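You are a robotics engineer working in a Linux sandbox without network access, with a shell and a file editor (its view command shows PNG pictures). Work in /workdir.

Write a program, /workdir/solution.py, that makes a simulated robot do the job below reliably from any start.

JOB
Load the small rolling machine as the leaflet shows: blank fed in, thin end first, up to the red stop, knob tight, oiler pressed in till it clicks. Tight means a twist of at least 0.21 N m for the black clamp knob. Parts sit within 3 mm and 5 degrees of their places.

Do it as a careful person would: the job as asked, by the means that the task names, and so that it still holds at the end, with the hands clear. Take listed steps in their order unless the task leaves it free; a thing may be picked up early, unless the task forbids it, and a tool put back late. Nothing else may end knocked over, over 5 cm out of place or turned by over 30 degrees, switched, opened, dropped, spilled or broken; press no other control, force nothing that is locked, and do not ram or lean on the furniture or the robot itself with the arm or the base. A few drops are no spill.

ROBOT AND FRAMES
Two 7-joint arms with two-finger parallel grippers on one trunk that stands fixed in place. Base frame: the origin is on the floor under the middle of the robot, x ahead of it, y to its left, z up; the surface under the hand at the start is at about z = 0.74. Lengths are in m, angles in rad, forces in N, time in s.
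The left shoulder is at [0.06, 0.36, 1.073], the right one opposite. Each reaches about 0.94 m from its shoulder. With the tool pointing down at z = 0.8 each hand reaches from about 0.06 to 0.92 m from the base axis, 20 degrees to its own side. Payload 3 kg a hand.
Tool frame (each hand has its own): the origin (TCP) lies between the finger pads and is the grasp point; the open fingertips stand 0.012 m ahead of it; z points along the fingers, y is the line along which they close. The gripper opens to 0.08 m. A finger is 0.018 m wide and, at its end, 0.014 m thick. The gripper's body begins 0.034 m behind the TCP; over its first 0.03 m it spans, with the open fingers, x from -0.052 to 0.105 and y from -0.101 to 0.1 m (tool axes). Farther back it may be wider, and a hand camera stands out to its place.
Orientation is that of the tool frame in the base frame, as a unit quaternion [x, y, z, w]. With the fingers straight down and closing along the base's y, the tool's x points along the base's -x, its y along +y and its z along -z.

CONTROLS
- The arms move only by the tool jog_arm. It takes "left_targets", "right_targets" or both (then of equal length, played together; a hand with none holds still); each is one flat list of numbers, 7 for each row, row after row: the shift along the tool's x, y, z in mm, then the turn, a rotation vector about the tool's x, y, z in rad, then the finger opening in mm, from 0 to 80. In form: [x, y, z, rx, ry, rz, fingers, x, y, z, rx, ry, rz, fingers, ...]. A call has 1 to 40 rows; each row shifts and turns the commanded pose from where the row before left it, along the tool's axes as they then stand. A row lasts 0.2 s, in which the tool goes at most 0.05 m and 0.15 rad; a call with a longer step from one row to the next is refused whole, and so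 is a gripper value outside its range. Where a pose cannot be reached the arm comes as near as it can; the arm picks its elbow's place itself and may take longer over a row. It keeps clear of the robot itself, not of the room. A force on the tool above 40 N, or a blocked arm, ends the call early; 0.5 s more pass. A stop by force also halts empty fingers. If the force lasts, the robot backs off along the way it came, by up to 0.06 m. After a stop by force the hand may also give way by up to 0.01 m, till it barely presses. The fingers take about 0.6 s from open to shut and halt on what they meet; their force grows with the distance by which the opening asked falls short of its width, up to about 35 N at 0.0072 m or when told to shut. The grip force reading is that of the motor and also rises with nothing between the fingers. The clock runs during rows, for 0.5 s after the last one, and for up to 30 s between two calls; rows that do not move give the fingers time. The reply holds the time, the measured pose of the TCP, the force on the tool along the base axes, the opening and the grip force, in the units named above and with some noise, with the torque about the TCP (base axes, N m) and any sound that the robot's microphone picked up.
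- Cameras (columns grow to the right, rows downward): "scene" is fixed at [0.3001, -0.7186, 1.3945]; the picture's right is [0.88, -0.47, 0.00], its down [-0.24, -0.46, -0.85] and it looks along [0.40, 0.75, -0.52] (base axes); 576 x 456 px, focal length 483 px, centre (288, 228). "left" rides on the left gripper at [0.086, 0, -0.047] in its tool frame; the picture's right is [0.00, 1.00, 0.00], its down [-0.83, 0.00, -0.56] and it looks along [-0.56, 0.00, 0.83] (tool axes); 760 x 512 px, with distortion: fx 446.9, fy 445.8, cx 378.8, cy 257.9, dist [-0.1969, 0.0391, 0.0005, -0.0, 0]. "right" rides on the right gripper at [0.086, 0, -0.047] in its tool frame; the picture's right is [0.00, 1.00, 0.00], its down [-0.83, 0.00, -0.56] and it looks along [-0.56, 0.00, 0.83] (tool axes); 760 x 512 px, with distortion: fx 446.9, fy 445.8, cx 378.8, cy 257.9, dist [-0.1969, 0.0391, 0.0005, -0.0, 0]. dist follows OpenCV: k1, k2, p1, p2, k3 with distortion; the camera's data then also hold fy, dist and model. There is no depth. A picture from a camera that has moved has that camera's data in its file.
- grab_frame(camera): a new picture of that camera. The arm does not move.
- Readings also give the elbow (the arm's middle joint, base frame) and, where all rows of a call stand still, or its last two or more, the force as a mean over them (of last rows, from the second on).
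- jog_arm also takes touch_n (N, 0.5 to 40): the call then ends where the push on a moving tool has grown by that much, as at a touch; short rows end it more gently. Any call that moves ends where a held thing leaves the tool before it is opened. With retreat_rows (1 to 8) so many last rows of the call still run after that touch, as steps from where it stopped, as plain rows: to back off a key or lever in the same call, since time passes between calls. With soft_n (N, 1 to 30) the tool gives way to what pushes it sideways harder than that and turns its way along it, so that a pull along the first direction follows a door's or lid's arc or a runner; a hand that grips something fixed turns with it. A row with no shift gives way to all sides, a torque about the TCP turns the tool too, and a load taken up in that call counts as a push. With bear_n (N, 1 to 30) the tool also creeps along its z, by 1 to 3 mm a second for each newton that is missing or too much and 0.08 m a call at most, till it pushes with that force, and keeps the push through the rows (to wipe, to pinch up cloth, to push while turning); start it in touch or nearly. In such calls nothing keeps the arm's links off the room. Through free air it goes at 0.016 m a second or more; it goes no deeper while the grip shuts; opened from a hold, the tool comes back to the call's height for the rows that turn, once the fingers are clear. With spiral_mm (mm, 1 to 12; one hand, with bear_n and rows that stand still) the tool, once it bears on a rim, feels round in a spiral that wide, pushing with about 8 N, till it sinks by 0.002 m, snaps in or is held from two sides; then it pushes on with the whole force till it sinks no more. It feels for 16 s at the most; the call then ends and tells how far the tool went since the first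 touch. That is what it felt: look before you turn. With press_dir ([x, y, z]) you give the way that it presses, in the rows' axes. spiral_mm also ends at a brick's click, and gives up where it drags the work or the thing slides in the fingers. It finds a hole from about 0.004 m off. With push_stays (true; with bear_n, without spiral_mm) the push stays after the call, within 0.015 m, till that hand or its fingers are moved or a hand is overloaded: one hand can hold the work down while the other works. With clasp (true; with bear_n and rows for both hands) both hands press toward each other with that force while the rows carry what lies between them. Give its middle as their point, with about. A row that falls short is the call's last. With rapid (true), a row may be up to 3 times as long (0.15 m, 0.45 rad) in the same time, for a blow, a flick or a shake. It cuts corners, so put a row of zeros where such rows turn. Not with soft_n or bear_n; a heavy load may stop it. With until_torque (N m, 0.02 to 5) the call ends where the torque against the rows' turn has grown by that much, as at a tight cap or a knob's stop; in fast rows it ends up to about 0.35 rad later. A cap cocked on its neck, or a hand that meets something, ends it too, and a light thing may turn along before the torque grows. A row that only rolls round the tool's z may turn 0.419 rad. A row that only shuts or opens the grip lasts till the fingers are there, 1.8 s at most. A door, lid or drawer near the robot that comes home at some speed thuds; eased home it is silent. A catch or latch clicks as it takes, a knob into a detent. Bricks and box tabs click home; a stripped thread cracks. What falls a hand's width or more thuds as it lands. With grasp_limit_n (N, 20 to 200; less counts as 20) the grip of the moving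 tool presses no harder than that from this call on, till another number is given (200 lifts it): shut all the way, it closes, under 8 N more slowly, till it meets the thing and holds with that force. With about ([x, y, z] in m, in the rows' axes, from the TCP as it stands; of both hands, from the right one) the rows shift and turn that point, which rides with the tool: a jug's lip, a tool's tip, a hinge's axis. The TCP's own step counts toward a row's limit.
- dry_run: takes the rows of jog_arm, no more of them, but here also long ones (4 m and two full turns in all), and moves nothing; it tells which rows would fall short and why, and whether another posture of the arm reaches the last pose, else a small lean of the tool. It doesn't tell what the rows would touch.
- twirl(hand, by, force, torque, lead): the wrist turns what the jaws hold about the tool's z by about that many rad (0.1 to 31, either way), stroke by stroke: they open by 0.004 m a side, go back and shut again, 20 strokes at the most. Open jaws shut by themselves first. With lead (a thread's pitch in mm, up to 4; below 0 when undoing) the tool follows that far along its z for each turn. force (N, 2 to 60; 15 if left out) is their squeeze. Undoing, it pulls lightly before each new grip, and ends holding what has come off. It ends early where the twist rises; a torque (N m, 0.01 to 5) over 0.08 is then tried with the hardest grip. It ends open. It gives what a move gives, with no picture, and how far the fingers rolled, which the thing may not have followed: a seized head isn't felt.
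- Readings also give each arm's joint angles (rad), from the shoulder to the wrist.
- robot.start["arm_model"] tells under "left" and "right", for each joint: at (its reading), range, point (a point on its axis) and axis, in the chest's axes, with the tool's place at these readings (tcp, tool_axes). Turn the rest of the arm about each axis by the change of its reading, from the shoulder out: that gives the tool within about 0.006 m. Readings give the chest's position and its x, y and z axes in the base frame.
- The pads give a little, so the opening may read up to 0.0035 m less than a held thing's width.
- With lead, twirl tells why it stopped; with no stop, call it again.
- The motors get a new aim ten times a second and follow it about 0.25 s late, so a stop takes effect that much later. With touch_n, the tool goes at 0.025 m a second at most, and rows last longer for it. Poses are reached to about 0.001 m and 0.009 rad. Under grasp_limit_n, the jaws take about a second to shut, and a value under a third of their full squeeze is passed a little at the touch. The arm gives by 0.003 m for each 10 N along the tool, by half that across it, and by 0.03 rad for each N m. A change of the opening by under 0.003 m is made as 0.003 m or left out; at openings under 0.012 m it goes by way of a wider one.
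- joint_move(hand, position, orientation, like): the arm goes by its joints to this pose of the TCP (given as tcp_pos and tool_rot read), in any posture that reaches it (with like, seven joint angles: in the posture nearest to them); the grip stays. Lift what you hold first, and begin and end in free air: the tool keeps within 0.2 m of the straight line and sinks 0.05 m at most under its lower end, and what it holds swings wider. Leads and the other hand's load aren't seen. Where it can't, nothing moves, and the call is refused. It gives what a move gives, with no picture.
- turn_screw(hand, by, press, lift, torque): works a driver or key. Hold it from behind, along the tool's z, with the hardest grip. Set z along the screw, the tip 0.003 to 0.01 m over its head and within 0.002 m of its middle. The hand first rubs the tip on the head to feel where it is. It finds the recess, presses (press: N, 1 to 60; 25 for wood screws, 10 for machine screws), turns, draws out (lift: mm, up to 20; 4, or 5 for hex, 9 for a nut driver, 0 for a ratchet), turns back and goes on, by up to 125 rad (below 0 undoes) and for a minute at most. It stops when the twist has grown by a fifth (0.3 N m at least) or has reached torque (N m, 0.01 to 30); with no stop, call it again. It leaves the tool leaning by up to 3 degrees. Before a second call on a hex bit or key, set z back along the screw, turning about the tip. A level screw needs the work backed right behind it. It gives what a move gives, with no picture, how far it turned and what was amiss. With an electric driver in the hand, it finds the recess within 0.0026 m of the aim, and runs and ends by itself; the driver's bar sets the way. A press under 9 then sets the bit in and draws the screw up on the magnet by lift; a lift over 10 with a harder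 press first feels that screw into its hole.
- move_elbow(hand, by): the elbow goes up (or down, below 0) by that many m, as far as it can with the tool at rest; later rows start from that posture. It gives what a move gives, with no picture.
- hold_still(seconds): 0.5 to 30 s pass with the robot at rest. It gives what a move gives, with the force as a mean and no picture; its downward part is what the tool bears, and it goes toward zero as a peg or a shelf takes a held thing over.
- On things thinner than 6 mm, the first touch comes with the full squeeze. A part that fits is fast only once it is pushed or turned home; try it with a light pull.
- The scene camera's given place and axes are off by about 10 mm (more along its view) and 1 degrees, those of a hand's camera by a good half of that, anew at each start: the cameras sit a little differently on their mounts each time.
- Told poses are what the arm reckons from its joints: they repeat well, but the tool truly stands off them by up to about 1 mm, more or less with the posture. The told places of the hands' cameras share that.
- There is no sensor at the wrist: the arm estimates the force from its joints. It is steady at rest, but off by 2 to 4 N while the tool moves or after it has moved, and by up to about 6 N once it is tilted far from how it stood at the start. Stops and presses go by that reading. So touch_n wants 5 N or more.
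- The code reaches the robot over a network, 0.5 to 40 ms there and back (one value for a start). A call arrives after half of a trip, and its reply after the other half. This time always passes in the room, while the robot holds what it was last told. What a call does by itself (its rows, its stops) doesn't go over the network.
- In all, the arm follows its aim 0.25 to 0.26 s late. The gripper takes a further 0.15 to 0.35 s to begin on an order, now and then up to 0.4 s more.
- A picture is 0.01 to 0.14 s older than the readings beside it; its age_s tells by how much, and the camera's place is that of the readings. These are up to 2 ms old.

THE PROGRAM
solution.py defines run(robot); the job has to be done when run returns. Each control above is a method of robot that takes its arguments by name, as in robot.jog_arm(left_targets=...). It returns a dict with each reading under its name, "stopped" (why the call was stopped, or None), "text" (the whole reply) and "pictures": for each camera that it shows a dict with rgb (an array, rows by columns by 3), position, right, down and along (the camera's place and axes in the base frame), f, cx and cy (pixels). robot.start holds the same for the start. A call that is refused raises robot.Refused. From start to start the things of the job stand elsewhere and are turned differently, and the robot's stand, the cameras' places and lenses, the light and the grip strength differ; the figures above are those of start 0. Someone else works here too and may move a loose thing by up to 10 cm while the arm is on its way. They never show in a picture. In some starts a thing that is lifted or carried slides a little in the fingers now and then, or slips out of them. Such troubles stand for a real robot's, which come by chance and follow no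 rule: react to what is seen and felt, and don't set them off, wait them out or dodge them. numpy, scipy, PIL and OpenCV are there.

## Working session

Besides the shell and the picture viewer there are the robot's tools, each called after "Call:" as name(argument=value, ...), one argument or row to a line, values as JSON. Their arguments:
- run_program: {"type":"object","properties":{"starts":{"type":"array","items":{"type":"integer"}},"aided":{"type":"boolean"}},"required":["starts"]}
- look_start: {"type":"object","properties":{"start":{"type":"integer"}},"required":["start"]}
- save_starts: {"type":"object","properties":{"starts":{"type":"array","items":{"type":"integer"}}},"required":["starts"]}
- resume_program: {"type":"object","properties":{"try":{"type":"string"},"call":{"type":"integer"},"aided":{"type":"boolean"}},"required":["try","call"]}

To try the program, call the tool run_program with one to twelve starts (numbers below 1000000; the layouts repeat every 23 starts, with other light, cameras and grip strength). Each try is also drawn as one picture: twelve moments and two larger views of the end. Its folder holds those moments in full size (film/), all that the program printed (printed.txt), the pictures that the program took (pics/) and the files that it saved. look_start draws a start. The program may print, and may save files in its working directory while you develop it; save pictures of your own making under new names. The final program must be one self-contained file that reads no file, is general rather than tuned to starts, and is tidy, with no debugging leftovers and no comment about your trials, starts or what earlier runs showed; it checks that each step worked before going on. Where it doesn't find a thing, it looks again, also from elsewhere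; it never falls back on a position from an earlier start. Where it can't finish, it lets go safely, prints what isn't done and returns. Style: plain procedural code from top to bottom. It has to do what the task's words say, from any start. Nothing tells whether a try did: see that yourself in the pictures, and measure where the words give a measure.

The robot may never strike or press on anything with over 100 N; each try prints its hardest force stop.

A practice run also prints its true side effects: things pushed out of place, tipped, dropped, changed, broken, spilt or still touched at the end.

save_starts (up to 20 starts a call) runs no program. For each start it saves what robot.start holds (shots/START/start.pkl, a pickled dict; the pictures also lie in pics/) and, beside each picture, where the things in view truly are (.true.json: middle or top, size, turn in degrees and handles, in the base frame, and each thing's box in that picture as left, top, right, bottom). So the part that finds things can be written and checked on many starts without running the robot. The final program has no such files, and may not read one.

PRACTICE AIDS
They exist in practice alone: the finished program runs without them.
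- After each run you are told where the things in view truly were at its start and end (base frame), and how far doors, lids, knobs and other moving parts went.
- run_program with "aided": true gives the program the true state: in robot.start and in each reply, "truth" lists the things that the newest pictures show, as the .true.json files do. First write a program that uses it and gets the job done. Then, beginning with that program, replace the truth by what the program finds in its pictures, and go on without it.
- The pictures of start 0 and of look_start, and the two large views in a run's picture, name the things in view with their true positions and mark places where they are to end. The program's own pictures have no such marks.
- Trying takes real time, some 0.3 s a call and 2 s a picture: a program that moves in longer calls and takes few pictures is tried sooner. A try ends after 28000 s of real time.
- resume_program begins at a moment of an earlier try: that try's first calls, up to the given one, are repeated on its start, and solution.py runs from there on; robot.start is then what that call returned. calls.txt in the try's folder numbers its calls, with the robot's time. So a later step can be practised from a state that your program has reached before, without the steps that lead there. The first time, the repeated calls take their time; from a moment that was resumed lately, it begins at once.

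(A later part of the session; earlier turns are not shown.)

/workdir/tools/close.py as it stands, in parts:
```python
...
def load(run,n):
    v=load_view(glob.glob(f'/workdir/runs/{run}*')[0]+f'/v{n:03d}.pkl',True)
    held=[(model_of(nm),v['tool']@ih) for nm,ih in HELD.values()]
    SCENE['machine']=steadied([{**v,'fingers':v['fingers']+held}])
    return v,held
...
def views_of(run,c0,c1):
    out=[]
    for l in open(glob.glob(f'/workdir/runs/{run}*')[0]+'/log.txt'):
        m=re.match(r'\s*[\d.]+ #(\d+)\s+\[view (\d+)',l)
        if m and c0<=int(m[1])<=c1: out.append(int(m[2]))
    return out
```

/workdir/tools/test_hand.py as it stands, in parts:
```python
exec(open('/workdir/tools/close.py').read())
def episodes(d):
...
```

```bash
cd /workdir && cat src/30_see.py src/20_models.py
```

```text
# ---------------------------------------------------------------- pictures

TOLD = {}                             # each camera's pose in its tool's frame, as it is told
MOUNT = {"left": np.eye(4), "right": np.eye(4)}       # how each camera truly sits, against how it is told


def make_view(hand, picture, tool, opening):
    """A hand camera's picture with its place, the fingers that hide a part of it, and its colour slopes."""
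    if hand not in TOLD:
        u, _, vt = np.linalg.svd(np.array([picture["right"], picture["down"], picture["along"]], float).T)
        TOLD[hand] = inv(tool) @ frame(np.array(picture["position"]) * 1000, u @ vt)
    rgb = cv2.GaussianBlur(picture["rgb"].astype(np.float32), (0, 0), 0.7)
    level = cv2.blur(cv2.dilate(rgb, np.ones((9, 9))) + cv2.erode(rgb, np.ones((9, 9))), (3, 3)) / 2 + 25
    gx, gy = (cv2.Sobel(rgb, cv2.CV_32F, *d, scale=1 / 8) / level for d in ((1, 0), (0, 1)))
    slopes = np.dstack([(a * b).mean(2) for a, b in ((gx, gx), (gx, gy), (gy, gy))])
    tx, ty = (cv2.GaussianBlur(g[..., 0] - g[..., 2], (0, 0), 0.8) for g in (gx, gy))
    return {"hand": hand, "told": tool @ TOLD[hand], "off": np.eye(4),
            "focal": np.array([picture["f"], picture.get("fy", picture["f"])]),
            "centre": np.array([picture["cx"], picture["cy"]]), "dist": np.array(picture["dist"], float),
            "tool": tool, "fingers": [(FINGER, tool @ turn(EZ, a) @ shift(0, opening / 2, 0)) for a in (0, 180)],
            "rgb": rgb, "slopes": slopes, "tint slopes": 0.04 * slopes + 5 * np.dstack([tx * tx, tx * ty, ty * ty])}


def camera(view):
    return view["told"] @ MOUNT[view["hand"]] @ view["off"]


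def project(view, points):
    """The pixels of these points, and which of them lie in the picture."""
    local = carry(inv(camera(view)), points)
    depth = np.maximum(local[..., 2], 1.0)
    x, y = (local[..., 0] / depth).clip(-1.5, 1.5), (local[..., 1] / depth).clip(-1.5, 1.5)
    k1, k2, p1, p2, k3 = view["dist"]
    r2 = x * x + y * y
    bulge = 1 + r2 * (k1 + r2 * (k2 + r2 * k3))
    pixels = np.stack([x * bulge + 2 * p1 * x * y + p2 * (r2 + 2 * x * x),
                       y * bulge + 2 * p2 * x * y + p1 * (r2 + 2 * y * y)], -1) * view["focal"] + view["centre"]
    inside = (local[..., 2] > 20) & (pixels > 4).all(-1) & (pixels < np.array(view["rgb"].shape[1::-1]) - 5).all(-1)
    return pixels, inside


def sample(image, pixels):
    flat = pixels.reshape(-1, 2).astype(np.float32)
    padded = np.resize(flat, (len(flat) // 1024 + 1, 1024, 2)) if len(flat) else np.zeros((1, 1, 2), np.float32)
    values = cv2.remap(image, padded, None, cv2.INTER_LINEAR, borderMode=cv2.BORDER_REPLICATE)
    return values.reshape(-1, *image.shape[2:])[:len(flat)].reshape(pixels.shape[:-1] + image.shape[2:])


def seen_edges(model, pose, view, others):
    """The model's edge points that this view shows: their numbers, places, pixels and normals in the picture."""
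    eye = camera(view)[:3, 3]
    to_eye = carry(inv(pose), eye) - model["at"]
    front1, front2 = (to_eye * model["n1"]).sum(1) > 0, (to_eye * model["n2"]).sum(1) > 0
    index = np.nonzero((front1 != front2) | (model["sharp"] & front1))[0]
    points = carry(pose, model["at"][index])
    pixels, keep = project(view, points)
    for other, other_pose in [(model, pose)] + view["fingers"] + others:
        keep[keep] = ~hidden_by(other, other_pose, points[keep], eye)
    index, points, pixels = index[keep], points[keep], pixels[keep]
    way = project(view, points + model["way"][index] @ pose[:3, :3].T)[0] - pixels
    normals = way[:, ::-1] * (1, -1) / (np.linalg.norm(way, axis=1, keepdims=True) + 1e-9)
    return index, points, pixels, normals


def edge_strength(view, pixels, normals):
    xx, xy, yy = np.moveaxis(sample(view["slopes"], pixels), -1, 0)
    nx, ny = normals[..., 0], normals[..., 1]
    across = np.maximum(xx * nx * nx + 2 * xy * nx * ny + yy * ny * ny, 0)
    return np.sqrt(across) - np.sqrt(np.maximum(xx + yy - across, 0))


def best_slide(view, pixels, normals, slide):
    """The shift of a whole outline, up to slide pixels, that lays most of it on edges."""
    pixels, normals = pixels[::len(pixels) // 400 + 1], normals[::len(pixels) // 400 + 1]
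    steps = np.arange(-slide, slide + 1.0)
    strength = edge_strength(view, pixels[:, None] + steps[:, None] * normals[:, None], normals[:, None])
    strength = ndimage.gaussian_filter1d(strength.clip(0, 0.08), 1.0, axis=1)
    shifts = np.stack(np.meshgrid(steps, steps), -1).reshape(-1, 2)
    shifts = shifts[np.linalg.norm(shifts, axis=1) <= slide]
    gain = strength[np.arange(len(pixels)), np.round(shifts @ normals.T).astype(int) + slide].sum(1)
    return shifts[(gain * (1 - 0.1 * np.linalg.norm(shifts, axis=1) / slide)).argmax()]


def match_edges(model, pose, view, others, reach, slide=0):
    """Looks across each edge point, up to reach pixels, for the edge in the picture.

    Gives the points, the pixels by which a shift of each would move it, its offset and a weight."""
    if model is MODELS["blank"] and pose[2, 3] < SCENE["bench"] + 16:
        model, view = BLANK_CORE, {**view, "slopes": view["tint slopes"]}
    index, points, pixels, normals = seen_edges(model, pose, view, others)
    slid = best_slide(view, pixels, normals, slide) if slide and len(index) else np.zeros(2)
    steps = np.arange(-reach - 1.0, reach + 2)
    strength = edge_strength(view, (pixels + slid)[:, None] + steps[:, None] * normals[:, None], normals[:, None])
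    before, here, after = strength[:, :-2], strength[:, 1:-1], strength[:, 2:]
    merit = np.where((here > before) & (here >= after), np.sqrt(here.clip(0, 0.15)), 0)
    best = (merit * np.exp(-(steps[1:-1] / reach) ** 2)).argmax(1)
    pick = np.arange(len(best)), best
    bend = np.minimum(before[pick] - 2 * here[pick] + after[pick], -1e-9)
    offset = normals @ slid + steps[1:-1][best] + (0.5 * (before[pick] - after[pick]) / bend).clip(-0.5, 0.5)
    weight = np.where(merit[pick] > 0, ((here[pick] - 0.008) / 0.03).clip(0, 1), 0)
    slope = np.stack([((project(view, points + e)[0] - pixels) * normals).sum(1) for e in np.eye(3)], 1)
    return {"index": index, "points": points, "slope": slope, "offset": offset, "weight": weight}


def twist_rows(found, pose):
    """How the offsets change as the points shift along and turn about the axes of that pose."""
    axes = pose[:3, :3]
    return np.hstack([found["slope"] @ axes, np.cross(found["points"] - pose[:3, 3], found["slope"]) @ axes])


def robust_step(rows, offset, weight, stiffness, drift, scale):
    """The step that removes the offsets, held back by a spring to where the fit began; strays count little."""
    step = np.zeros(rows.shape[1])
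    for ease in (8, 3, 1.5, 1, 1):
        w = weight / (1 + ((offset - rows @ step) / (scale * ease)) ** 2) ** 2
        step = np.linalg.solve((rows.T * w) @ rows + np.diag(stiffness), rows.T @ (w * offset) - stiffness * drift)
    return step


def find_mount(hand, views):
    """Sets a camera's mount roughly, by where its pictures show the pads of the open fingers."""
    views = [v for v in views if v["hand"] == hand]
    MOUNT[hand] = np.eye(4)
    steady = cv2.GaussianBlur(np.median([v["slopes"] for v in views], axis=0), (0, 0), 2.5)
    view = {**views[0], "fingers": [], "slopes": steady}
    fingers = [(pad, pose) for pad, (_, pose) in zip(PADS, views[0]["fingers"])]
    points = np.vstack([carry(pose, pad["at"][::2]) for pad, pose in fingers])
    ways = np.vstack([pad["way"][::2] @ pose[:3, :3].T for pad, pose in fingers])
    shifts = np.mgrid[-21:21.1:1.4, -21:21.1:1.4, -32:32.1:2].reshape(3, -1).T
    points = points - (shifts @ view["told"][:3, :3].T)[:, None]
    pixels, inside = project(view, points)
    along = project(view, points + ways)[0] - pixels
    normals = along[..., ::-1] * (1, -1) / np.linalg.norm(along, axis=-1, keepdims=True)
    gain = (edge_strength(view, pixels, normals).clip(0, 0.1) * inside).sum(1)
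    MOUNT[hand] = shift(*shifts[gain.argmax()])


def calibrate(machine, views, others):
    """Fits the machine's pose, both cameras' mounts and each view's small error of pose together."""
    hands = list(MOUNT)
    spread = np.r_[50, 50, 3, 1e-4, 1e-4, 0.1, np.tile([10, 10, 15, 0.012, 0.012, 0.012], 2),
                   np.tile([0.6, 0.6, 0.6, 8e-4, 8e-4, 8e-4], len(views))]
    for reach, slide in ((3, 20), (3, 12), (3, 6), (3, 3), (3, 0), (2, 0), (2, 0)):
        rows, offset, weight = [], [], []
        for i, view in enumerate(views):
            bare = {**view, "fingers": [], "off": np.eye(4)}
            found = [match_edges(MACHINE, machine, view, others, reach, slide)]
            found += [match_edges(pad, pose, bare, [], reach, slide // 3) for pad, (_, pose) in zip(PADS, view["fingers"])]
            for edges in found:
                row = np.zeros((len(edges["offset"]), len(spread)))
                mount = 6 + 6 * hands.index(view["hand"])
                row[:, mount:mount + 6] = -twist_rows(edges, camera(view))
                if edges is found[0]:
                    row[:, :6], row[:, 18 + 6 * i:24 + 6 * i] = twist_rows(edges, machine), row[:, mount:mount + 6]
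                rows.append(row), offset.append(edges["offset"]), weight.append(edges["weight"])
        drift = np.concatenate([np.zeros(6)] + [np.r_[p[:3, 3], rotvec(p)]
                                                for p in [MOUNT[h] for h in hands] + [v["off"] for v in views]])
        step = robust_step(np.vstack(rows), np.concatenate(offset), 0.2 * np.concatenate(weight),
                           spread ** -2.0, drift, 0.5 + max(reach, slide / 2) / 3).reshape(-1, 6)
        machine = nudged(machine, step[0])
        for hand, change in zip(hands, step[1:3]):
            MOUNT[hand] = nudged(MOUNT[hand], change)
        for view, change in zip(views, step[3:]):
            view["off"] = nudged(view["off"], change)
    return machine


def refine(model, pose, views, others, spread, passes, axes=np.eye(3), pivot=None):
    """Fits a thing's pose to the pictures; spread tells how far it may be off along and about these axes."""
    origin = frame(carry(pose, model["middle"]) if pivot is None else pivot, axes)
    drift = np.zeros(6)
    for reach, slide in passes:
        found = [match_edges(model, pose, v, others, reach, slide) for v in views]
        step = robust_step(np.vstack([twist_rows(f, origin) for f in found]),
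                           np.concatenate([f["offset"] for f in found]),
                           0.3 * np.concatenate([f["weight"] for f in found]),
                           np.asarray(spread, float) ** -2, drift, 0.5 + reach / 3)
        moved = nudged(origin, step)
        pose, origin, drift = moved @ inv(origin) @ pose, frame(moved[:3, 3], axes), drift + step
    return pose


def edge_support(model, pose, views, others):
    """The share of the model's visible edges that the pictures bear out, and how many points were in view."""
    found = [match_edges(model, pose, v, others, 2) for v in views]
    good = np.concatenate([f["weight"] * np.exp(-(f["offset"] / 1.2) ** 2) for f in found])
    return good.sum() / max(len(good), 1), len(good)


def traced(model, pose, view, others):
    """The model with only those edge points that this view shows, each moved onto its edge in the picture."""
    found = match_edges({**model}, pose, view, others, 2)
    good = found["weight"] > 0.5
    slope = found["slope"][good]
    at = carry(inv(pose), found["points"][good] + slope * (found["offset"][good] / (slope ** 2).sum(1))[:, None])
    to_eye = carry(inv(pose), camera(view)[:3, 3]) - at
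    return {**model, "at": at, "way": model["way"][found["index"][good]], "n1": to_eye, "n2": -to_eye,
            "sharp": np.ones(len(at), bool), "slack": 1.0}


# ---------------------------------------------------------------- colours

BENCH_TINT = {}                       # the bench's colour in each camera, against which all others are judged
CELL = 4.0
PLAN_X, PLAN_Y = np.arange(440, 1090, CELL), np.arange(-780, 660, CELL)
PLAN = np.stack(np.meshgrid(PLAN_X, PLAN_Y, indexing="ij"), -1)


def outline_mask(view, things, grow):
    """The pixels that these things cover."""
    mask = np.zeros(view["rgb"].shape[:2], np.uint8)
    for model, pose in things:
        for part in model["solids"]:
            corners = carry(pose, part["corners"])
            if len(corners) <= 12:
                share = np.linspace(0, 1, 7)[:, None, None, None]
                corners = (corners * share + corners[:, None] * (1 - share)).reshape(-1, 3)
            corners = corners[carry(inv(camera(view)), corners)[:, 2] > 10]
            if len(corners) > 2:
                cv2.fillConvexPoly(mask, cv2.convexHull(project(view, corners)[0].round().astype(np.int32)), 1)
    return cv2.dilate(mask, np.ones((2 * grow + 1,) * 2, np.uint8)) > 0


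def colours(view):
    """For each colour of the job, where the picture shows it."""
    if "colours" not in view:
        level = np.log(view["rgb"] + 6)
        tint = np.dstack([level[..., 0] - level[..., 1], level[..., 0] - level[..., 2]])
        free = ~outline_mask(view, view["fingers"], 12)
        if view["hand"] not in BENCH_TINT:
            lit = tint[free & (level[..., 1] > np.percentile(level[..., 1], 30)) & (tint[..., 0] > -0.1)]
            BENCH_TINT[view["hand"]] = np.median(lit[lit[:, 1] > np.percentile(lit[:, 1], 80)], axis=0)
        rg, rb = np.moveaxis(tint - BENCH_TINT[view["hand"]], -1, 0)
        bench = (np.abs(rg) < 0.07) & (np.abs(rb) < 0.15)
        light = level[..., 1] - np.median(level[..., 1][bench] if bench.mean() > 0.02 else level[..., 1])
        red = rg > 0.62
        green = (rg < -0.35) & (rb - rg > -0.12)
        blue = (rb < -0.8) & (rb - rg < -0.33)
        plain = (rb < -0.17) & ~green & ~blue
        view["free"] = free
        view["colours"] = {"red": red, "green": green, "blue": blue, "bench": bench,
                           "gold": ((rb > 0.25) | (rg > 0.14)) & ~red,
                           "black": plain & (light < -0.55), "grey": plain & (light > -0.7)}
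    return view["colours"]


def colour_votes(view, colour, points, blind=None):
    """For each point whether the picture shows that colour there, and whether it can tell."""
    shown = colours(view)[colour]
    pixels, counts = project(view, points)
    column, row = np.moveaxis(np.where(counts[..., None], pixels, 0).round().astype(int), -1, 0)
    counts &= view["free"][row, column] if blind is None else (view["free"] & ~blind)[row, column]
    return shown[row, column] & counts, counts


def plan_view(views, colour, heights, blinds=None):
    """Over the bench, the share of the pictures that show that colour at these heights."""
    points = np.dstack([PLAN, np.broadcast_to(heights, PLAN.shape[:2])])
    votes = [colour_votes(v, colour, points, b) for v, b in zip(views, blinds or [None] * len(views))]
    return (np.sum([v[0] for v in votes], 0) / (np.sum([v[1] for v in votes], 0) + 0.3)).astype(np.float32)


def best_overlay(patches, yaws, z):
    """Where a pattern of rectangles, each on its plan view and with its weight, fits best: the score and the pose."""
    size = int(max(np.abs(box).max() for _, box, _ in patches) * 1.2 / CELL) + 2
    x, y = np.meshgrid(*[np.arange(-size, size + 1) * CELL] * 2, indexing="ij")
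    best = -np.inf, None
    for yaw in yaws:
        c, s = np.cos(np.radians(yaw)), np.sin(np.radians(yaw))
        u, v = c * x + s * y, c * y - s * x
        score = 0
        for plan, (x0, x1, y0, y1), weight in patches:
            kernel = ((u >= x0) & (u <= x1) & (v >= y0) & (v <= y1)).astype(np.float32)
            score = score + cv2.filter2D(plan, -1, kernel * weight / kernel.sum(), borderType=cv2.BORDER_CONSTANT)
        if score.max() > best[0]:
            best = score.max(), shift(*PLAN[np.unravel_index(score.argmax(), score.shape)], z) @ turn(EZ, yaw)
    return best


def spot_machine(views, bench_z):
    """The machine by its pattern: a bright rail with dark pockets, the dark lid and the black rack beside it."""
    grey, black = (plan_view(views, c, bench_z + RAIL_Z) for c in ("grey", "black"))
    low_bench, low_black = (plan_view(views, c, bench_z + 2) for c in ("bench", "black"))
    lid = plan_view(views, "black", bench_z + 123)
    return best_overlay([(grey, (-30, 44, -180, -120), 0.2), (grey, (-92, -60, -20, 10), 0.1),
                         *[(black, (-18, 18, y - 10, y + 10), 0.1) for y in (*REST_YS, STUD[1])],
                         (lid, (-88, 88, 120, 205), 0.15), (low_black, (-120, -80, -365, -75), 0.1),
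                         (low_black, (-178, -132, 20, 125), 0.1), (low_bench, (-30, 44, -335, -315), 0.05)],
                        range(-12, 13, 3), bench_z)


# ---------------------------------------------------------------- the things of the job
# The machine's frame lies on the bench top; its y is the way in which the blank is fed.

AXIS_Z, FLOOR_Z = 70.0, 16.0          # heights of the feed axis and of all pockets' floors
RAIL_Z, PLATE_Z = 22.0, 28.0
REST_YS = (-102.0, -198.0)
STUD = np.array([23.0, -258.0, 92.0])
SOCKET = np.array([0.0, -7.0, 109.4])
STOP_Y, GUARD_Y, HOLDER_Y, PUSHER_X = 88.0, 44.0, -20.0, 11.0

MACHINE = make_model([
    block(-35, 48, -301, -22, 0, FLOOR_Z, False),
    block(-33.5, 47.1, -300.1, -23, FLOOR_Z, RAIL_Z, False),
    block(-98, 98, -22, 210, 0, FLOOR_Z, False),
    block(-96, 96, -23.8, 115.8, FLOOR_Z, PLATE_Z),
    block(-90, 90, 118, 208, FLOOR_Z, 118, False),
    dull(block(-93.7, 93.2, 115, 209.3, 117.6, 122.6)),
    block(-26, 26, HOLDER_Y, 6.1, PLATE_Z, 100.2),
    lathe(SOCKET, EZ, [(-9.2, 8), (0, 8)]),
    lathe(STUD, EZ, [(-76, 3.9), (0, 3.9)]),
    *[lathe((x, 0, AXIS_Z), EY, profile, False, 12) for x in (-42, 42)
      for profile in ([(25, 37), (65, 37)], [(65, 10), (110, 10)], [(109, 19), (118, 19)], [(17, 16), (25, 16)])],
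    dull(block(-122, -78, -370.3, -70, 0.4, 4)),
    *vee(-100, 17, 13, 16, -143, -127, 4, 29, False), *vee(-100, 17, 13, 16, -313, -297, 4, 29, False),
    dull(block(-181.1, -128.9, 16.2, 128.1, 0.4, 4)),
    lathe((-155, 38, 0), EZ, [(4, 10.6), (15.5, 10.6)]),
    *vee(-155, 22, 18, 8, 100, 123, 4, 26, False),
], [
    mark([(-33.5, -24, RAIL_Z), (-33.5, -300.1, RAIL_Z), (47.1, -300.1, RAIL_Z), (47.1, -24, RAIL_Z)], EZ)[:3],
    *[pocket(0, y, RAIL_Z, 40.8, 24.8) for y in REST_YS], pocket(PUSHER_X, STUD[1], RAIL_Z, 50.8, 36.8),
    pocket(0, STOP_Y, PLATE_Z, 20.8, 20.8), *[pocket(x, GUARD_Y, PLATE_Z, 5.9, 57.4) for x in (-86.5, 86.5)],
    hole(SOCKET, EZ, 4.4), hole((0, HOLDER_Y, AXIS_Z), -EY, 14.5),
    *[hole((x, y, PLATE_Z + 0.3), EZ, 4.5) for x in (-84, 84) for y in (-10, 102)],
], 3.0)


# Each part's z is its axis or its upright; standing parts have their origin under the foot.
def turned(*profiles):
    return [lathe((0, 0, 0), EZ, profile) for profile in profiles]


def footed(outline, half, chamfer):
    """A prism along y whose foot is chamfered; the outline lists (x, z), and x = 0 is a cut through the part."""
    foot = [(x - np.sign(x) * chamfer, side * (half - chamfer), 0) for x, z in outline if z == 0 for side in (-1, 1)]
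    return solid(foot + [(x, side * half, max(z, chamfer)) for x, z in outline for side in (-1, 1)])


def lobes(profile):
    """A grip with six lobes, as three pairs; the profile lists (height, mean radius)."""
    angles = np.array([-38, -30, -15, -7.5, 0, 7.5, 15, 30, 38])
    bulge = np.where(np.abs(angles) > 30, 0.85, 1 + 0.077 * np.cos(np.radians(6 * angles)))
    return [solid([turn(EZ, a + pair + side)[:3, 0] * radius * b + EZ * z
                   for z, radius in profile for a, b in zip(angles, bulge) for side in (0, 180)]) for pair in (0, 60, 120)]


MODELS = {
    "rest": make_model([footed([(0, 0), (s * 20, 0), (s * 20, 57), (s * 13.3, 57), (0, 43.9)], 11.95, 1.3) for s in (-1, 1)]),
    "stop": make_model([footed([(-9.8, 0), (9.8, 0), (9.8, 88), (-9.8, 88)], 9.8, 2)]
                       + turned([(88, 9), (92, 13), (109.9, 13), (112, 11.1)])),
    "bush": make_model(turned([(-12, 16.9), (0, 16.9)], [(0, 13), (24.7, 13), (26.2, 11.5)]), [hole((0, 0, -12), -EZ, 11.5)]),
    "blank": make_model(turned([(-150, 6), (-149, 7.05), (-100, 7.05)], *[[(z, 7.05), (z + 45, 7.05)] for z in range(-100, 80, 45)],
                               [(80, 7.05), (126.1, 7.05), (130, 4.4)], [(130, 4.4), (149.1, 4.4), (150, 3.5)])),
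    "pusher": make_model([footed([(-25.1, 0), (25.1, 0), (25.1, 68), (-25.1, 68)], 18.05, 1.3),
                          lathe((-11, 0, 54), EY, [(18, 7), (31.1, 7), (34.8, 5.1)])], [hole((12, 0, 68), EZ, 4.8)]),
    "knob": make_model(turned([(0, 8.9), (10, 8.9)]) + lobes([(10, 15.85), (20.8, 15.85), (24, 13.1)])),
    "oiler": make_model(turned([(0, 2.9), (0.8, 3.7), (9.1, 3.7)], [(9.1, 8), (14.2, 8)], [(14.2, 8), (17.1, 12), (20.2, 12)],
                               [(20.2, 11.85), (40.3, 11.85)], [(40.3, 12), (43.4, 12), (46, 4)])),
    "guard": make_model([dull(block(-89.4, 89.4, s * 24.2, s * 27.9, 102, 103.75)) for s in (-1, 1)]
                        + turned([(102, 6.9), (109, 6.9)], [(109, 6.9), (111.8, 11.9), (123.9, 11.9), (126, 10.1)])
                        + [{**dull(pane), "clear": True} for pane in (block(-89.2, -84.25, -27.45, 27.45, 0, 101.7),
                                                                      block(84.25, 89.2, -27.45, 27.45, 0, 101.7),
                                                                      block(-89, 89, -27.4, 27.4, 97.5, 101.7, False))]),
}

# On the bench the blank's flanks mirror the wood, and only this core stands out, by its tint.
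BLANK_CORE = make_model(turned([(-150, 6.2), (127, 6.2), (130, 3.9)], [(130, 3.9), (150, 3.9)]))

# Each part's colour, with the solids that have it, and into how many like sectors it falls about its z.
PAINT = {"rest": ("green", [0, 1]), "stop": ("red", [0, 1]), "bush": ("gold", [0, 1]), "blank": ("grey", range(7)),
         "pusher": ("blue", [0]), "knob": ("black", [1, 2, 3]), "oiler": ("gold", [0, 1, 2, 3, 4]), "guard": ("gold", [0, 1, 3])}
SECTORS = {"rest": 2, "stop": 4, "bush": 36, "blank": 36, "pusher": 1, "knob": 6, "oiler": 36, "guard": 2}

# The ways in which each part can lie, as turns from its upright; the first is how it is laid out.
STANCES = {"rest": [(EX, 0), (EX, 90), (EY, 90), (EX, 180)], "stop": [(EX, 0), (EX, 88), (EX, 180)],
           "bush": [(EX, 99), (EX, 0), (EX, 180)], "blank": [(EX, 90)],
           "pusher": [(EX, 0), (EX, 90), (EY, 90), (EY, -90), (EX, 180), (EX, -65)],
           "knob": [(EX, 0), (EX, 180), (EX, 52), (EX, 90)], "oiler": [(EX, 90), (EX, 180)], "guard": [(EX, 0), (EX, 90)]}

# The ways in which it may be put down: those that are steady, and some from which it tips into a steady one.
PUT_DOWN = {**STANCES, "pusher": STANCES["pusher"][:5], "oiler": STANCES["oiler"][:1],
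            "bush": STANCES["bush"] + [(EX, 82)], "knob": STANCES["knob"] + [(EX, 102)]}

# Where each part belongs, in the machine's frame and in the leaflet's order.
PLACES = {"front rest": shift(0, REST_YS[0], FLOOR_Z), "rear rest": shift(0, REST_YS[1], FLOOR_Z),
          "stop": shift(0, STOP_Y, FLOOR_Z), "bush": shift(0, HOLDER_Y, AXIS_Z) @ turn(EX, -90),
          "blank": shift(0, STOP_Y - 160, AXIS_Z) @ turn(EX, -90), "pusher": shift(PUSHER_X, STUD[1], FLOOR_Z),
          "knob": shift(*STUD[:2], FLOOR_Z + 68), "oiler": shift(*(SOCKET - 9 * EZ)), "guard": shift(0, GUARD_Y, FLOOR_Z)}

LEAFLET = make_model([prism([(0, 0), (0, 3), (189, 265), (193, 265), (193, 0)], -210, 210)], spacing=5.0)

# The hand in the tool's frame, and one finger with its pad on the plane y = 0.
HAND = make_model([
    solid([(x * a, y * b, z) for a in (-1, 1) for b in (-1, 1)
           for x, y, z in ((17, 95, -34), (20, 101, -42), (21, 102, -100), (32, 32, -98), (16, 100, -126))], False),
    block(-52, -20, -17, 17, -83, -45, False),
    prism([(74, -56), (94, -44), (107, -66), (88, -80)], -14, 14, False),
    prism([(86, -58), (90, -70), (28, -100), (24, -88)], -6, 6, False),
    lathe((0, 0, 0), EZ, [(-150, 48), (-106, 48)], False, 12),
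    block(-30, 30, -90, 90, -152, -106, False),
])
FINGER = make_model([
    block(-9, 9, 0, 14, -6, 12, False),
    solid([(x * a, y, z) for a in (-1, 1)
           for x, y, z in ((9, 0, -6), (9, 14, 0), (10.5, 8, -22), (10.5, 26, -20), (10.5, 8, -34), (10.5, 26.5, -34))], False),
])
FINGER["slack"] = -1.5


# The sharp edges of each finger's black pad, on the side that the camera sees.
PAD_EDGES = [((8.65, 9.5, -4), (8.65, 9.5, 7)), ((-6, 7.8, -6.35), (6, 7.8, -6.35)),
             ((8.55, 3, 9.8), (8.55, 7, 9.8)), ((-8.8, 3, -5.6), (-8.8, 7, -5.6))]
PADS = [make_model([block(-1, 1, 4, 5, 0, 1, False)],
                   [[(*np.multiply(edge, (side, 1, 1)), *[unit((side, 0, -1))] * 2) for edge in PAD_EDGES]], 1.0)
        for side in (1, -1)]
```

Call:
resume_program(
  try="049_start72",
  call=196,
)

```text
start 72: the program ran to its end; ended at 395 s after 41 calls; force stops 0; side effects: none; picture: runs/053_start72/film.png
truly, at the start (base frame, m): green vee rest middle [0.727, -0.443, 0.769], turned 23.0 degrees; green vee rest middle [0.884, -0.43, 0.769], turned 110.0 degrees; red depth stop middle [0.753, 0.047, 0.796], turned -83.0 degrees; bronze guide bush middle [0.611, -0.222, 0.756], turned -125.0 degrees; short steel blank middle [0.685, -0.42, 0.766], turned -90.0 degrees; blue pusher block middle [0.614, -0.383, 0.774], turned -176.0 degrees; clear die guard middle [0.804, -0.564, 0.803], turned -99.0 degrees; black clamp knob middle [0.663, -0.614, 0.752], turned -145.0 degrees; brass drip oiler middle [0.541, -0.233, 0.752], turned 0.0 degrees
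truly, at the end (base frame, m): green vee rest middle [0.785, -0.301, 0.785], turned 90.0 degrees; green vee rest middle [0.786, -0.398, 0.785], turned 90.0 degrees; red depth stop middle [0.785, -0.112, 0.812], turned -89.0 degrees; bronze guide bush middle [0.785, -0.213, 0.81], turned -90.0 degrees; short steel blank middle [0.685, -0.42, 0.766], turned -90.0 degrees; blue pusher block middle [0.614, -0.383, 0.774], turned -176.0 degrees; clear die guard middle [0.804, -0.564, 0.803], turned -99.0 degrees; black clamp knob middle [0.663, -0.614, 0.752], turned -145.0 degrees; brass drip oiler middle [0.541, -0.233, 0.752], turned 0.0 degrees; leaflet middle [1.028, -0.47, 0.873], turned -91.0 degrees
bush: the bush lies otherwise than it seemed
reached ['blank\n']
```

```bash
cd /workdir && tools/lg 052_start72 "" 200 | grep -v " push plan" | head -50; echo; tools/lg 053_start72 "" 200 | grep -v " push plan" | head -70; cat tools/close.py; echo "049_start75 296 guard" > dev/resume.txt
```

```text
 176.8 #98 ===== bush call 98
 176.8 #98 plan bush via None bush right direct 4.0 detour inf
 185.9 #100 again bush 0.68 [606.98 -228. 757.06 36.52 116.55 99.59] [0.3 0.11]
 185.9 #100 review oiler 0.60 [0.3 0.2]
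 188.5 #102 again bush 0.64 [606.83 -227.96 757.04 36.97 116.23 99.31] [0.1 0.48]
 192.3 #105 down None [-0.07 0.55 -0.31 0.11 -0.01 0.2] [1. -0.4 0.6]
 194.1 #106 grip 33.300000000000004 34 35.7 [0.8 -0.2 0.5]
 194.1 #107 in hand bush False 0.71 [-0.72 -0.05 -0.26 0. -0. -0.]
 197.2 #110 in hand bush True 0.86 [0.02 0. -0.02 0. -0. -0.]
 200.4 #112 in hand bush True 0.70 [-0.04 0.03 0.06 0. -0. 0.]
 200.4 #112 machine [-0.56 0.2 -0.41] [-0. 0.01 0.]
 200.4 #112 off [72.75 0.36]
 205.7 #116 machine [-0.56 -0.06 -0.25] [0.03 0.04 -0.03]
 205.7 #116 off [0.6 0.17]
 209.0 #118 peck [0 0] False in 15.2 [0.32 -2.79 0.57 -0.14 -0. 0.16] [1. -0.7 -1.5]
 209.9 #119 left at [-0.57 -0.12 -0.19 -0.17 0.14 -0.] [1.2 -0.8 -1.5]
 215.4 #124 watch bush 0.62 [-0.04 0.72 -8.87 0.3 -0.78 -0.02]
 215.4 #124 ===== finish bush call 124
 218.4 #126 watch bush 0.60 [0.44 1.87 -8.45 0.69 2.96 -0.02]
 227.4 #130 bush pushed None [0.16 0.14 -0.22] [-1.8 -13.2 2.1]
 232.6 #134 watch bush 0.67 [-0.21 -0.16 0.37 -0.09 -0.31 0.01]
 232.6 #134 ===== blank call 134

 328.9 #196 ===== bush call 196
 328.9 #196 plan bush via None bush right direct 4.3 detour inf
 337.4 #198 again bush 0.42 [785.05 -241.23 811.1 -89.85 0.22 -0.24] [1.31 0.4]
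 339.0 #200 again bush 0.41 [785.05 -236.99 809.37 -83.74 -4.14 -5.67] [4.31 6.05]
 339.0 #200 TROUBLE the bush lies otherwise than it seemed
 339.0 #200 ===== bush call 200
 340.9 #201 plan bush via None bush right direct 4.5 detour inf
 348.6 #203 again bush 0.62 [785.05 -236.53 809.19 -83.72 -4.23 -5.57] [0.49 0.13]
 350.5 #205 again bush 0.48 [785.14 -236.03 808.8 -83.68 -4.53 -5.23] [0.63 0.41]
 354.1 #208 down None [-0.21 -0.08 -0.15 0.06 -0.03 -0.11] [1.2 -1. -2.4]
 355.6 #209 grip 33.300000000000004 34 36.2 [0.9 -1.1 -2.4]
 355.6 #210 in hand bush False 0.65 [-0.64 0.06 0.07 -0. -0. -0.01]
 359.5 #213 in hand bush True 0.46 [0.13 -0.06 0.07 -0. 0. 0.01]
 361.9 #215 in hand bush True 0.50 [-0.16 0. -0.04 -0. -0. 0.01]
 361.9 #215 machine [-0.63 0.01 -0.29] [-0.01 -0.01 -0.05]
 361.9 #215 off [72.69 0.07]
 367.4 #219 in hand bush True 0.81 [-0.06 0.09 -0.01 0. -0. -0.]
 367.4 #219 machine [-0.61 -0.08 -0.22] [-0.01 -0.01 -0.06]
 367.4 #219 off [0.81 0.06]
 370.9 #221 peck [0 0] True in 13.5 [0.12 -4.51 0.17 0.13 -0.01 0.04] [-0.3 -0.7 -1.3]
 372.0 #222 left at [0.07 0.32 -0.61 0.04 0.13 -0.01] [-1.2 -2. -1.]
 377.5 #227 watch bush 0.54 [-0.27 1.14 -8.59 0.39 -1.17 0.]
 377.5 #227 ===== finish bush call 227
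 380.3 #229 watch bush 0.56 [-0.43 2.28 -8.31 0.69 -3.05 0.]
 389.6 #233 bush pushed None [0.34 -0.1 0.32] [-0.9 -11.9 -0.1]
 394.6 #237 watch bush 0.69 [-0.14 1.49 1.36 0.63 -0.03 -0.01]
 394.6 #237 ===== blank call 237
exec(open('/workdir/tools/lib.py').read())
def draw(v,pts,z,box,im=None,col=(255,0,255)):
    if im is None: im=cv2.resize((v['rgb'].clip(0,255)/255)**0.7*255,None,fx=z,fy=z,interpolation=cv2.INTER_CUBIC).clip(0,255).astype(np.uint8)[:,:,::-1].copy()
    for a in project(v,pts)[0]: cv2.circle(im,tuple(np.round(((a+0.5)*z-0.5)*16).astype(int)),26,col,-1,cv2.LINE_AA,4)
    return im
def crop(im,z,box): return im[max(0,box[1]*z):box[3]*z,max(0,box[0]*z):box[2]*z]
def load(run,n):
    v=load_view(glob.glob(f'/workdir/runs/{run}*')[0]+f'/v{n:03d}.pkl',True)
    held=[(model_of(nm),v['tool']@ih) for nm,ih in HELD.values()]
    SCENE['machine']=steadied([{**v,'fingers':v['fingers']+held}])
    return v,held
def around(v,pts,m=12):
    p=project(v,pts)[0];return [int(x) for x in (*np.maximum(p.min(0)-m,0),*np.minimum(p.max(0)+m,(760,512)))]
def tile(ims,h=520):
    cv2.imwrite('/tmp/o.png',np.hstack([cv2.resize(i,None,fx=h/i.shape[0],fy=h/i.shape[0],interpolation=cv2.INTER_AREA) for i in ims]))
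def show(v,model,pose,z=6,m=12,others=None):
    _,pts,_,_=seen_edges(model,pose,v,[] if others is None else others)
    return crop(draw(v,pts,z,None),z,around(v,carry(pose,model['corners']),m))
import re
def views_of(run,c0,c1):
    out=[]
    for l in open(glob.glob(f'/workdir/runs/{run}*')[0]+'/log.txt'):
        m=re.match(r'\s*[\d.]+ #(\d+)\s+\[view (\d+)',l)
        if m and c0<=int(m[1])<=c1: out.append(int(m[2]))
    return out
```

Call:
resume_program(
  try="049_start75",
  call=296,
)

```text
start 75: the program ran to its end; ended at 624 s after 26 calls; force stops 0; side effects: none; picture: runs/054_start75/film.png
truly, at the start (base frame, m): green vee rest middle [0.573, -0.009, 0.769], turned 11.0 degrees; green vee rest middle [0.534, 0.129, 0.769], turned -75.0 degrees; red depth stop middle [0.571, 0.181, 0.796], turned -93.0 degrees; bronze guide bush middle [0.597, -0.142, 0.756], turned -30.0 degrees; short steel blank middle [0.685, -0.22, 0.766], turned -90.0 degrees; blue pusher block middle [0.611, -0.401, 0.774], turned 21.0 degrees; clear die guard middle [0.775, -0.49, 0.803], turned -51.0 degrees; black clamp knob middle [0.574, -0.246, 0.752], turned 99.0 degrees; brass drip oiler middle [0.576, -0.315, 0.752], turned 73.0 degrees
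truly, at the end (base frame, m): green vee rest middle [0.785, -0.102, 0.785], turned 90.0 degrees; green vee rest middle [0.785, -0.198, 0.785], turned -90.0 degrees; red depth stop middle [0.785, 0.088, 0.812], turned -90.0 degrees; bronze guide bush middle [0.785, -0.013, 0.81], turned -90.0 degrees; short steel blank middle [0.785, -0.072, 0.81], turned -90.0 degrees; blue pusher block middle [0.796, -0.249, 0.79], turned -90.0 degrees; clear die guard middle [0.775, -0.49, 0.803], turned -51.0 degrees; black clamp knob middle [0.808, -0.258, 0.836], turned 161.0 degrees; brass drip oiler middle [0.785, -0.007, 0.864], turned 172.0 degrees; leaflet middle [1.072, -0.199, 0.873], turned -97.0 degrees
reached ['guard\n']
```

```bash
cd /workdir && tools/lg 054_start75 "" 200 | grep -v " push plan" | head -50; echo "049_start75 401 guard" > dev/resume.txt; cat > /tmp/a.py <<'E'
exec(open('/workdir/tools/close.py').read())
ims=[]
for n in views_of('051',168,183):
    v,held=load('051',n)
    im=(v['rgb'].clip(0,255)).astype(np.uint8)[:,:,::-1].copy()
    cv2.putText(im,str(n),(10,30),0,1,(0,0,255),2)
    ims.append(im)
print(len(ims))
while len(ims)%3: ims.append(ims[0]*0)
cv2.imwrite('/tmp/o.png',np.vstack([np.hstack(ims[i:i+3]) for i in range(0,len(ims),3)])[::1,::1])
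E
python /tmp/a.py
```

```text
 587.1 #296 ===== oiler call 296
 587.1 #296 plan oiler via None oiler right direct 7.6 detour inf
 595.1 #298 again oiler 0.68 [582.91 -292.8 752.22 89.25 -13.62 -13.62] [0.14 0.54]
 597.6 #300 again oiler 0.62 [583.07 -292.67 751.97 89.23 -13.62 -13.62] [0.31 0.02]
 601.4 #303 down None [0.07 -0.78 -0.3 -0.43 -0.08 -0.22] [0.9 -1.1 -0.3]
 602.7 #304 grip 22.8 24 33.2 [0.6 -1.3 -0.2]
 602.7 #305 in hand oiler False 0.81 [0.24 -0.1 -0.4 0. 0. -0.]
 605.8 #308 in hand oiler True 0.82 [0.04 -0.01 0.09 0. 0. -0.]
 610.9 #310 in hand oiler True 0.84 [-0.08 -0.01 0.06 0. 0. -0.]
 610.9 #310 machine [-0.34 0.82 -0.23] [0.01 -0. -0.02]
 610.9 #310 off [23.73 0.07]
 614.1 #314 in hand oiler True 0.84 [-0.05 0. 0.04 -0. 0. -0.]
 614.1 #314 machine [-0.25 0.66 -0.24] [0.01 -0.01 -0.01]
 614.1 #314 off [0.7 0.07]
 616.6 #316 peck [0 0] False in 5.1 [-0.44 0.31 3.88 0.06 0.04 0.] [5.3 -3.2 -0.1]
 619.1 #317 ~ jog_arm heard: snap ['heard']
 619.1 #317 left at [-0.15 0.21 0.83 -0.26 0.54 -0.03] [4.3 -7.6 21.6]
 624.4 #322 watch oiler 0.67 [0.23 -0.04 1.02 0.18 -0.65 0.02]
 624.4 #322 ===== finish oiler call 322
 624.4 #322 ===== guard call 322
5
```

View /tmp/o.png

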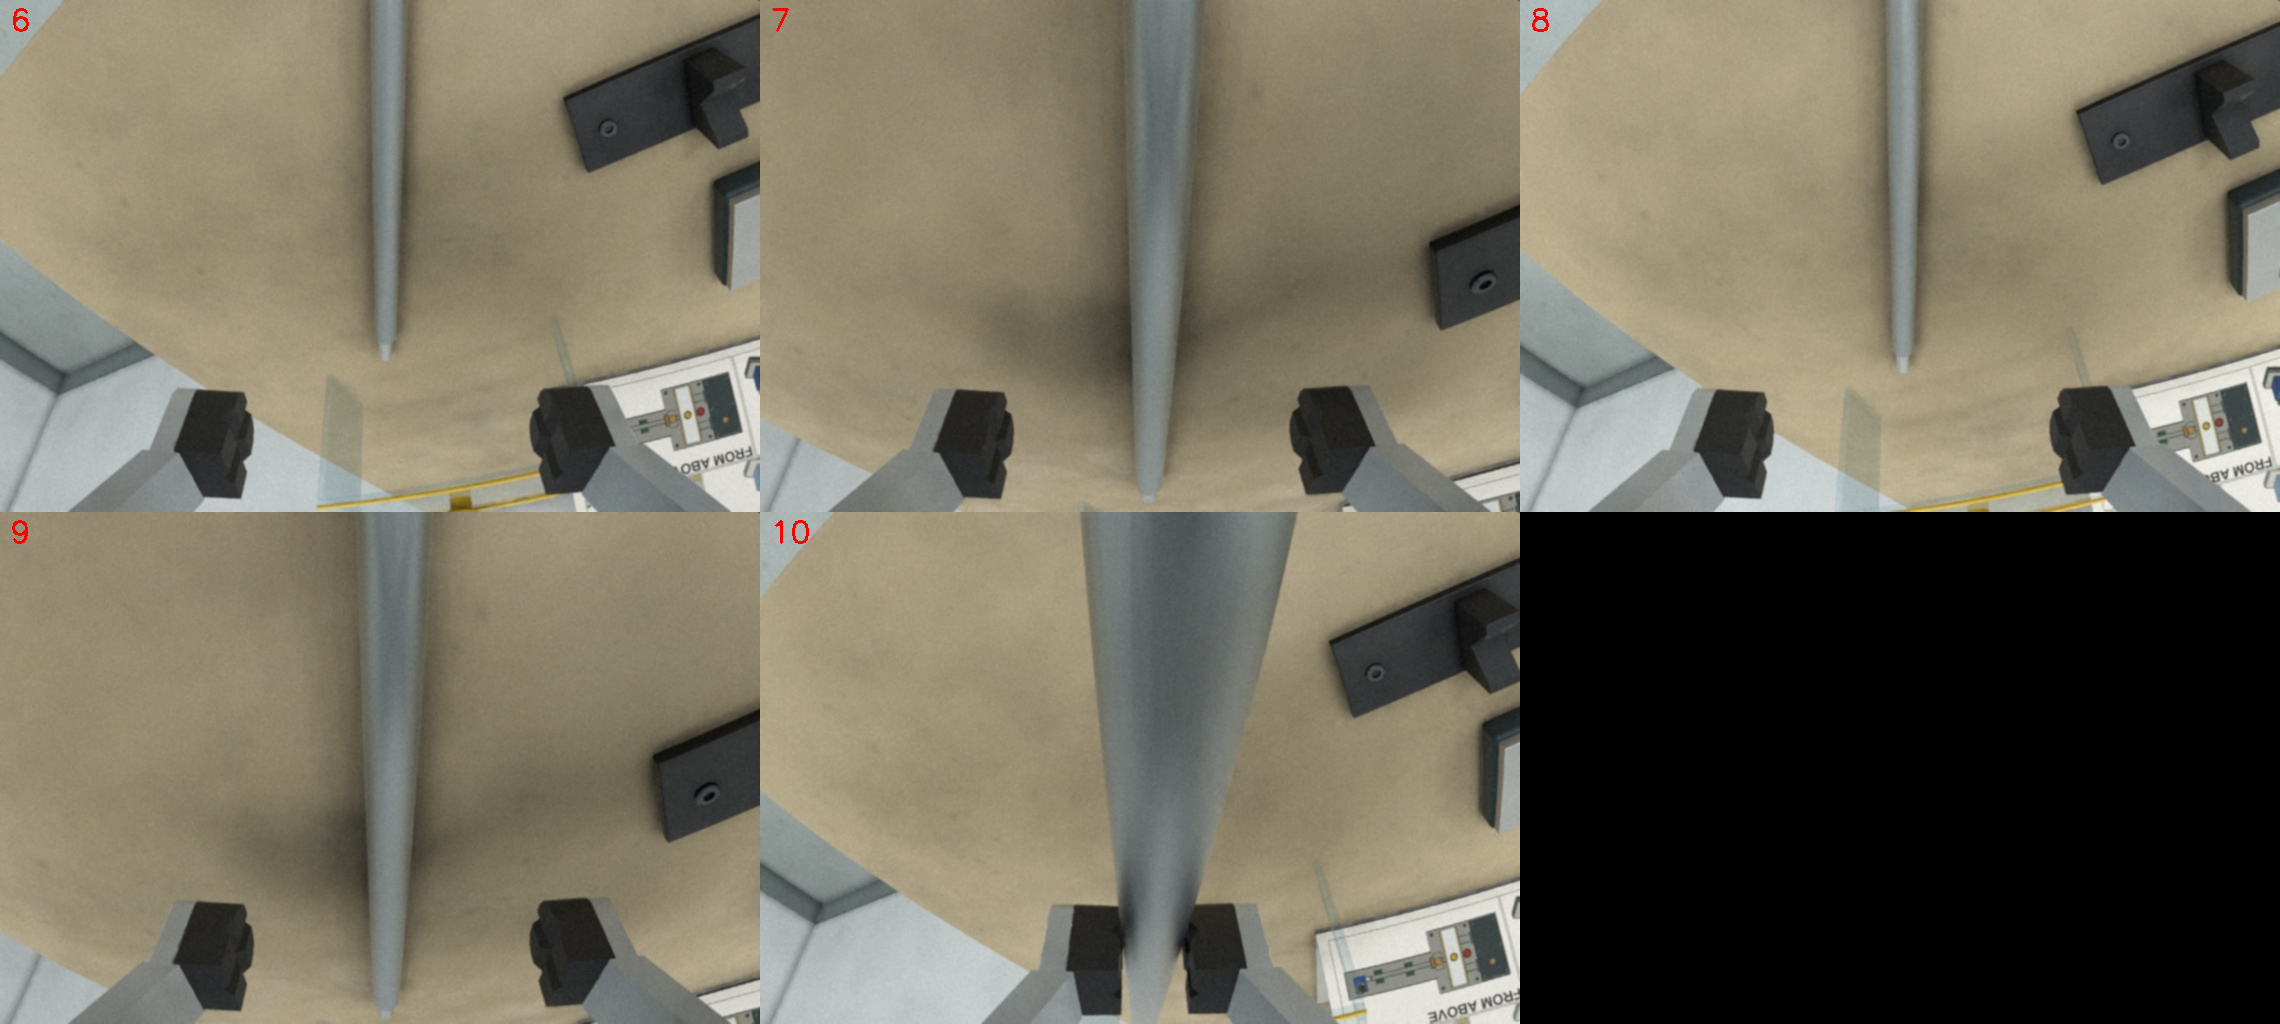

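Call:
resume_program(
  try="049_start75",
  call=401,
)

```text
start 75: the program ran to its end; ended at 789 s after 44 calls; force stops 0; side effects: none; picture: runs/055_start75/film.png
truly, at the start (base frame, m): green vee rest middle [0.573, -0.009, 0.769], turned 11.0 degrees; green vee rest middle [0.534, 0.129, 0.769], turned -75.0 degrees; red depth stop middle [0.571, 0.181, 0.796], turned -93.0 degrees; bronze guide bush middle [0.597, -0.142, 0.756], turned -30.0 degrees; short steel blank middle [0.685, -0.22, 0.766], turned -90.0 degrees; blue pusher block middle [0.611, -0.401, 0.774], turned 21.0 degrees; clear die guard middle [0.775, -0.49, 0.803], turned -51.0 degrees; black clamp knob middle [0.574, -0.246, 0.752], turned 99.0 degrees; brass drip oiler middle [0.576, -0.315, 0.752], turned 73.0 degrees
truly, at the end (base frame, m): green vee rest middle [0.785, -0.102, 0.785], turned 90.0 degrees; green vee rest middle [0.785, -0.198, 0.785], turned -90.0 degrees; red depth stop middle [0.785, 0.088, 0.812], turned -90.0 degrees; bronze guide bush middle [0.785, -0.013, 0.81], turned -90.0 degrees; short steel blank middle [0.785, -0.072, 0.81], turned -90.0 degrees; blue pusher block middle [0.796, -0.249, 0.79], turned -90.0 degrees; clear die guard middle [0.775, -0.49, 0.803], turned -51.0 degrees; black clamp knob middle [0.808, -0.258, 0.836], turned 161.0 degrees; brass drip oiler middle [0.785, -0.007, 0.864], turned 167.0 degrees; leaflet middle [1.072, -0.199, 0.873], turned -97.0 degrees
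reached ['guard\n']
```

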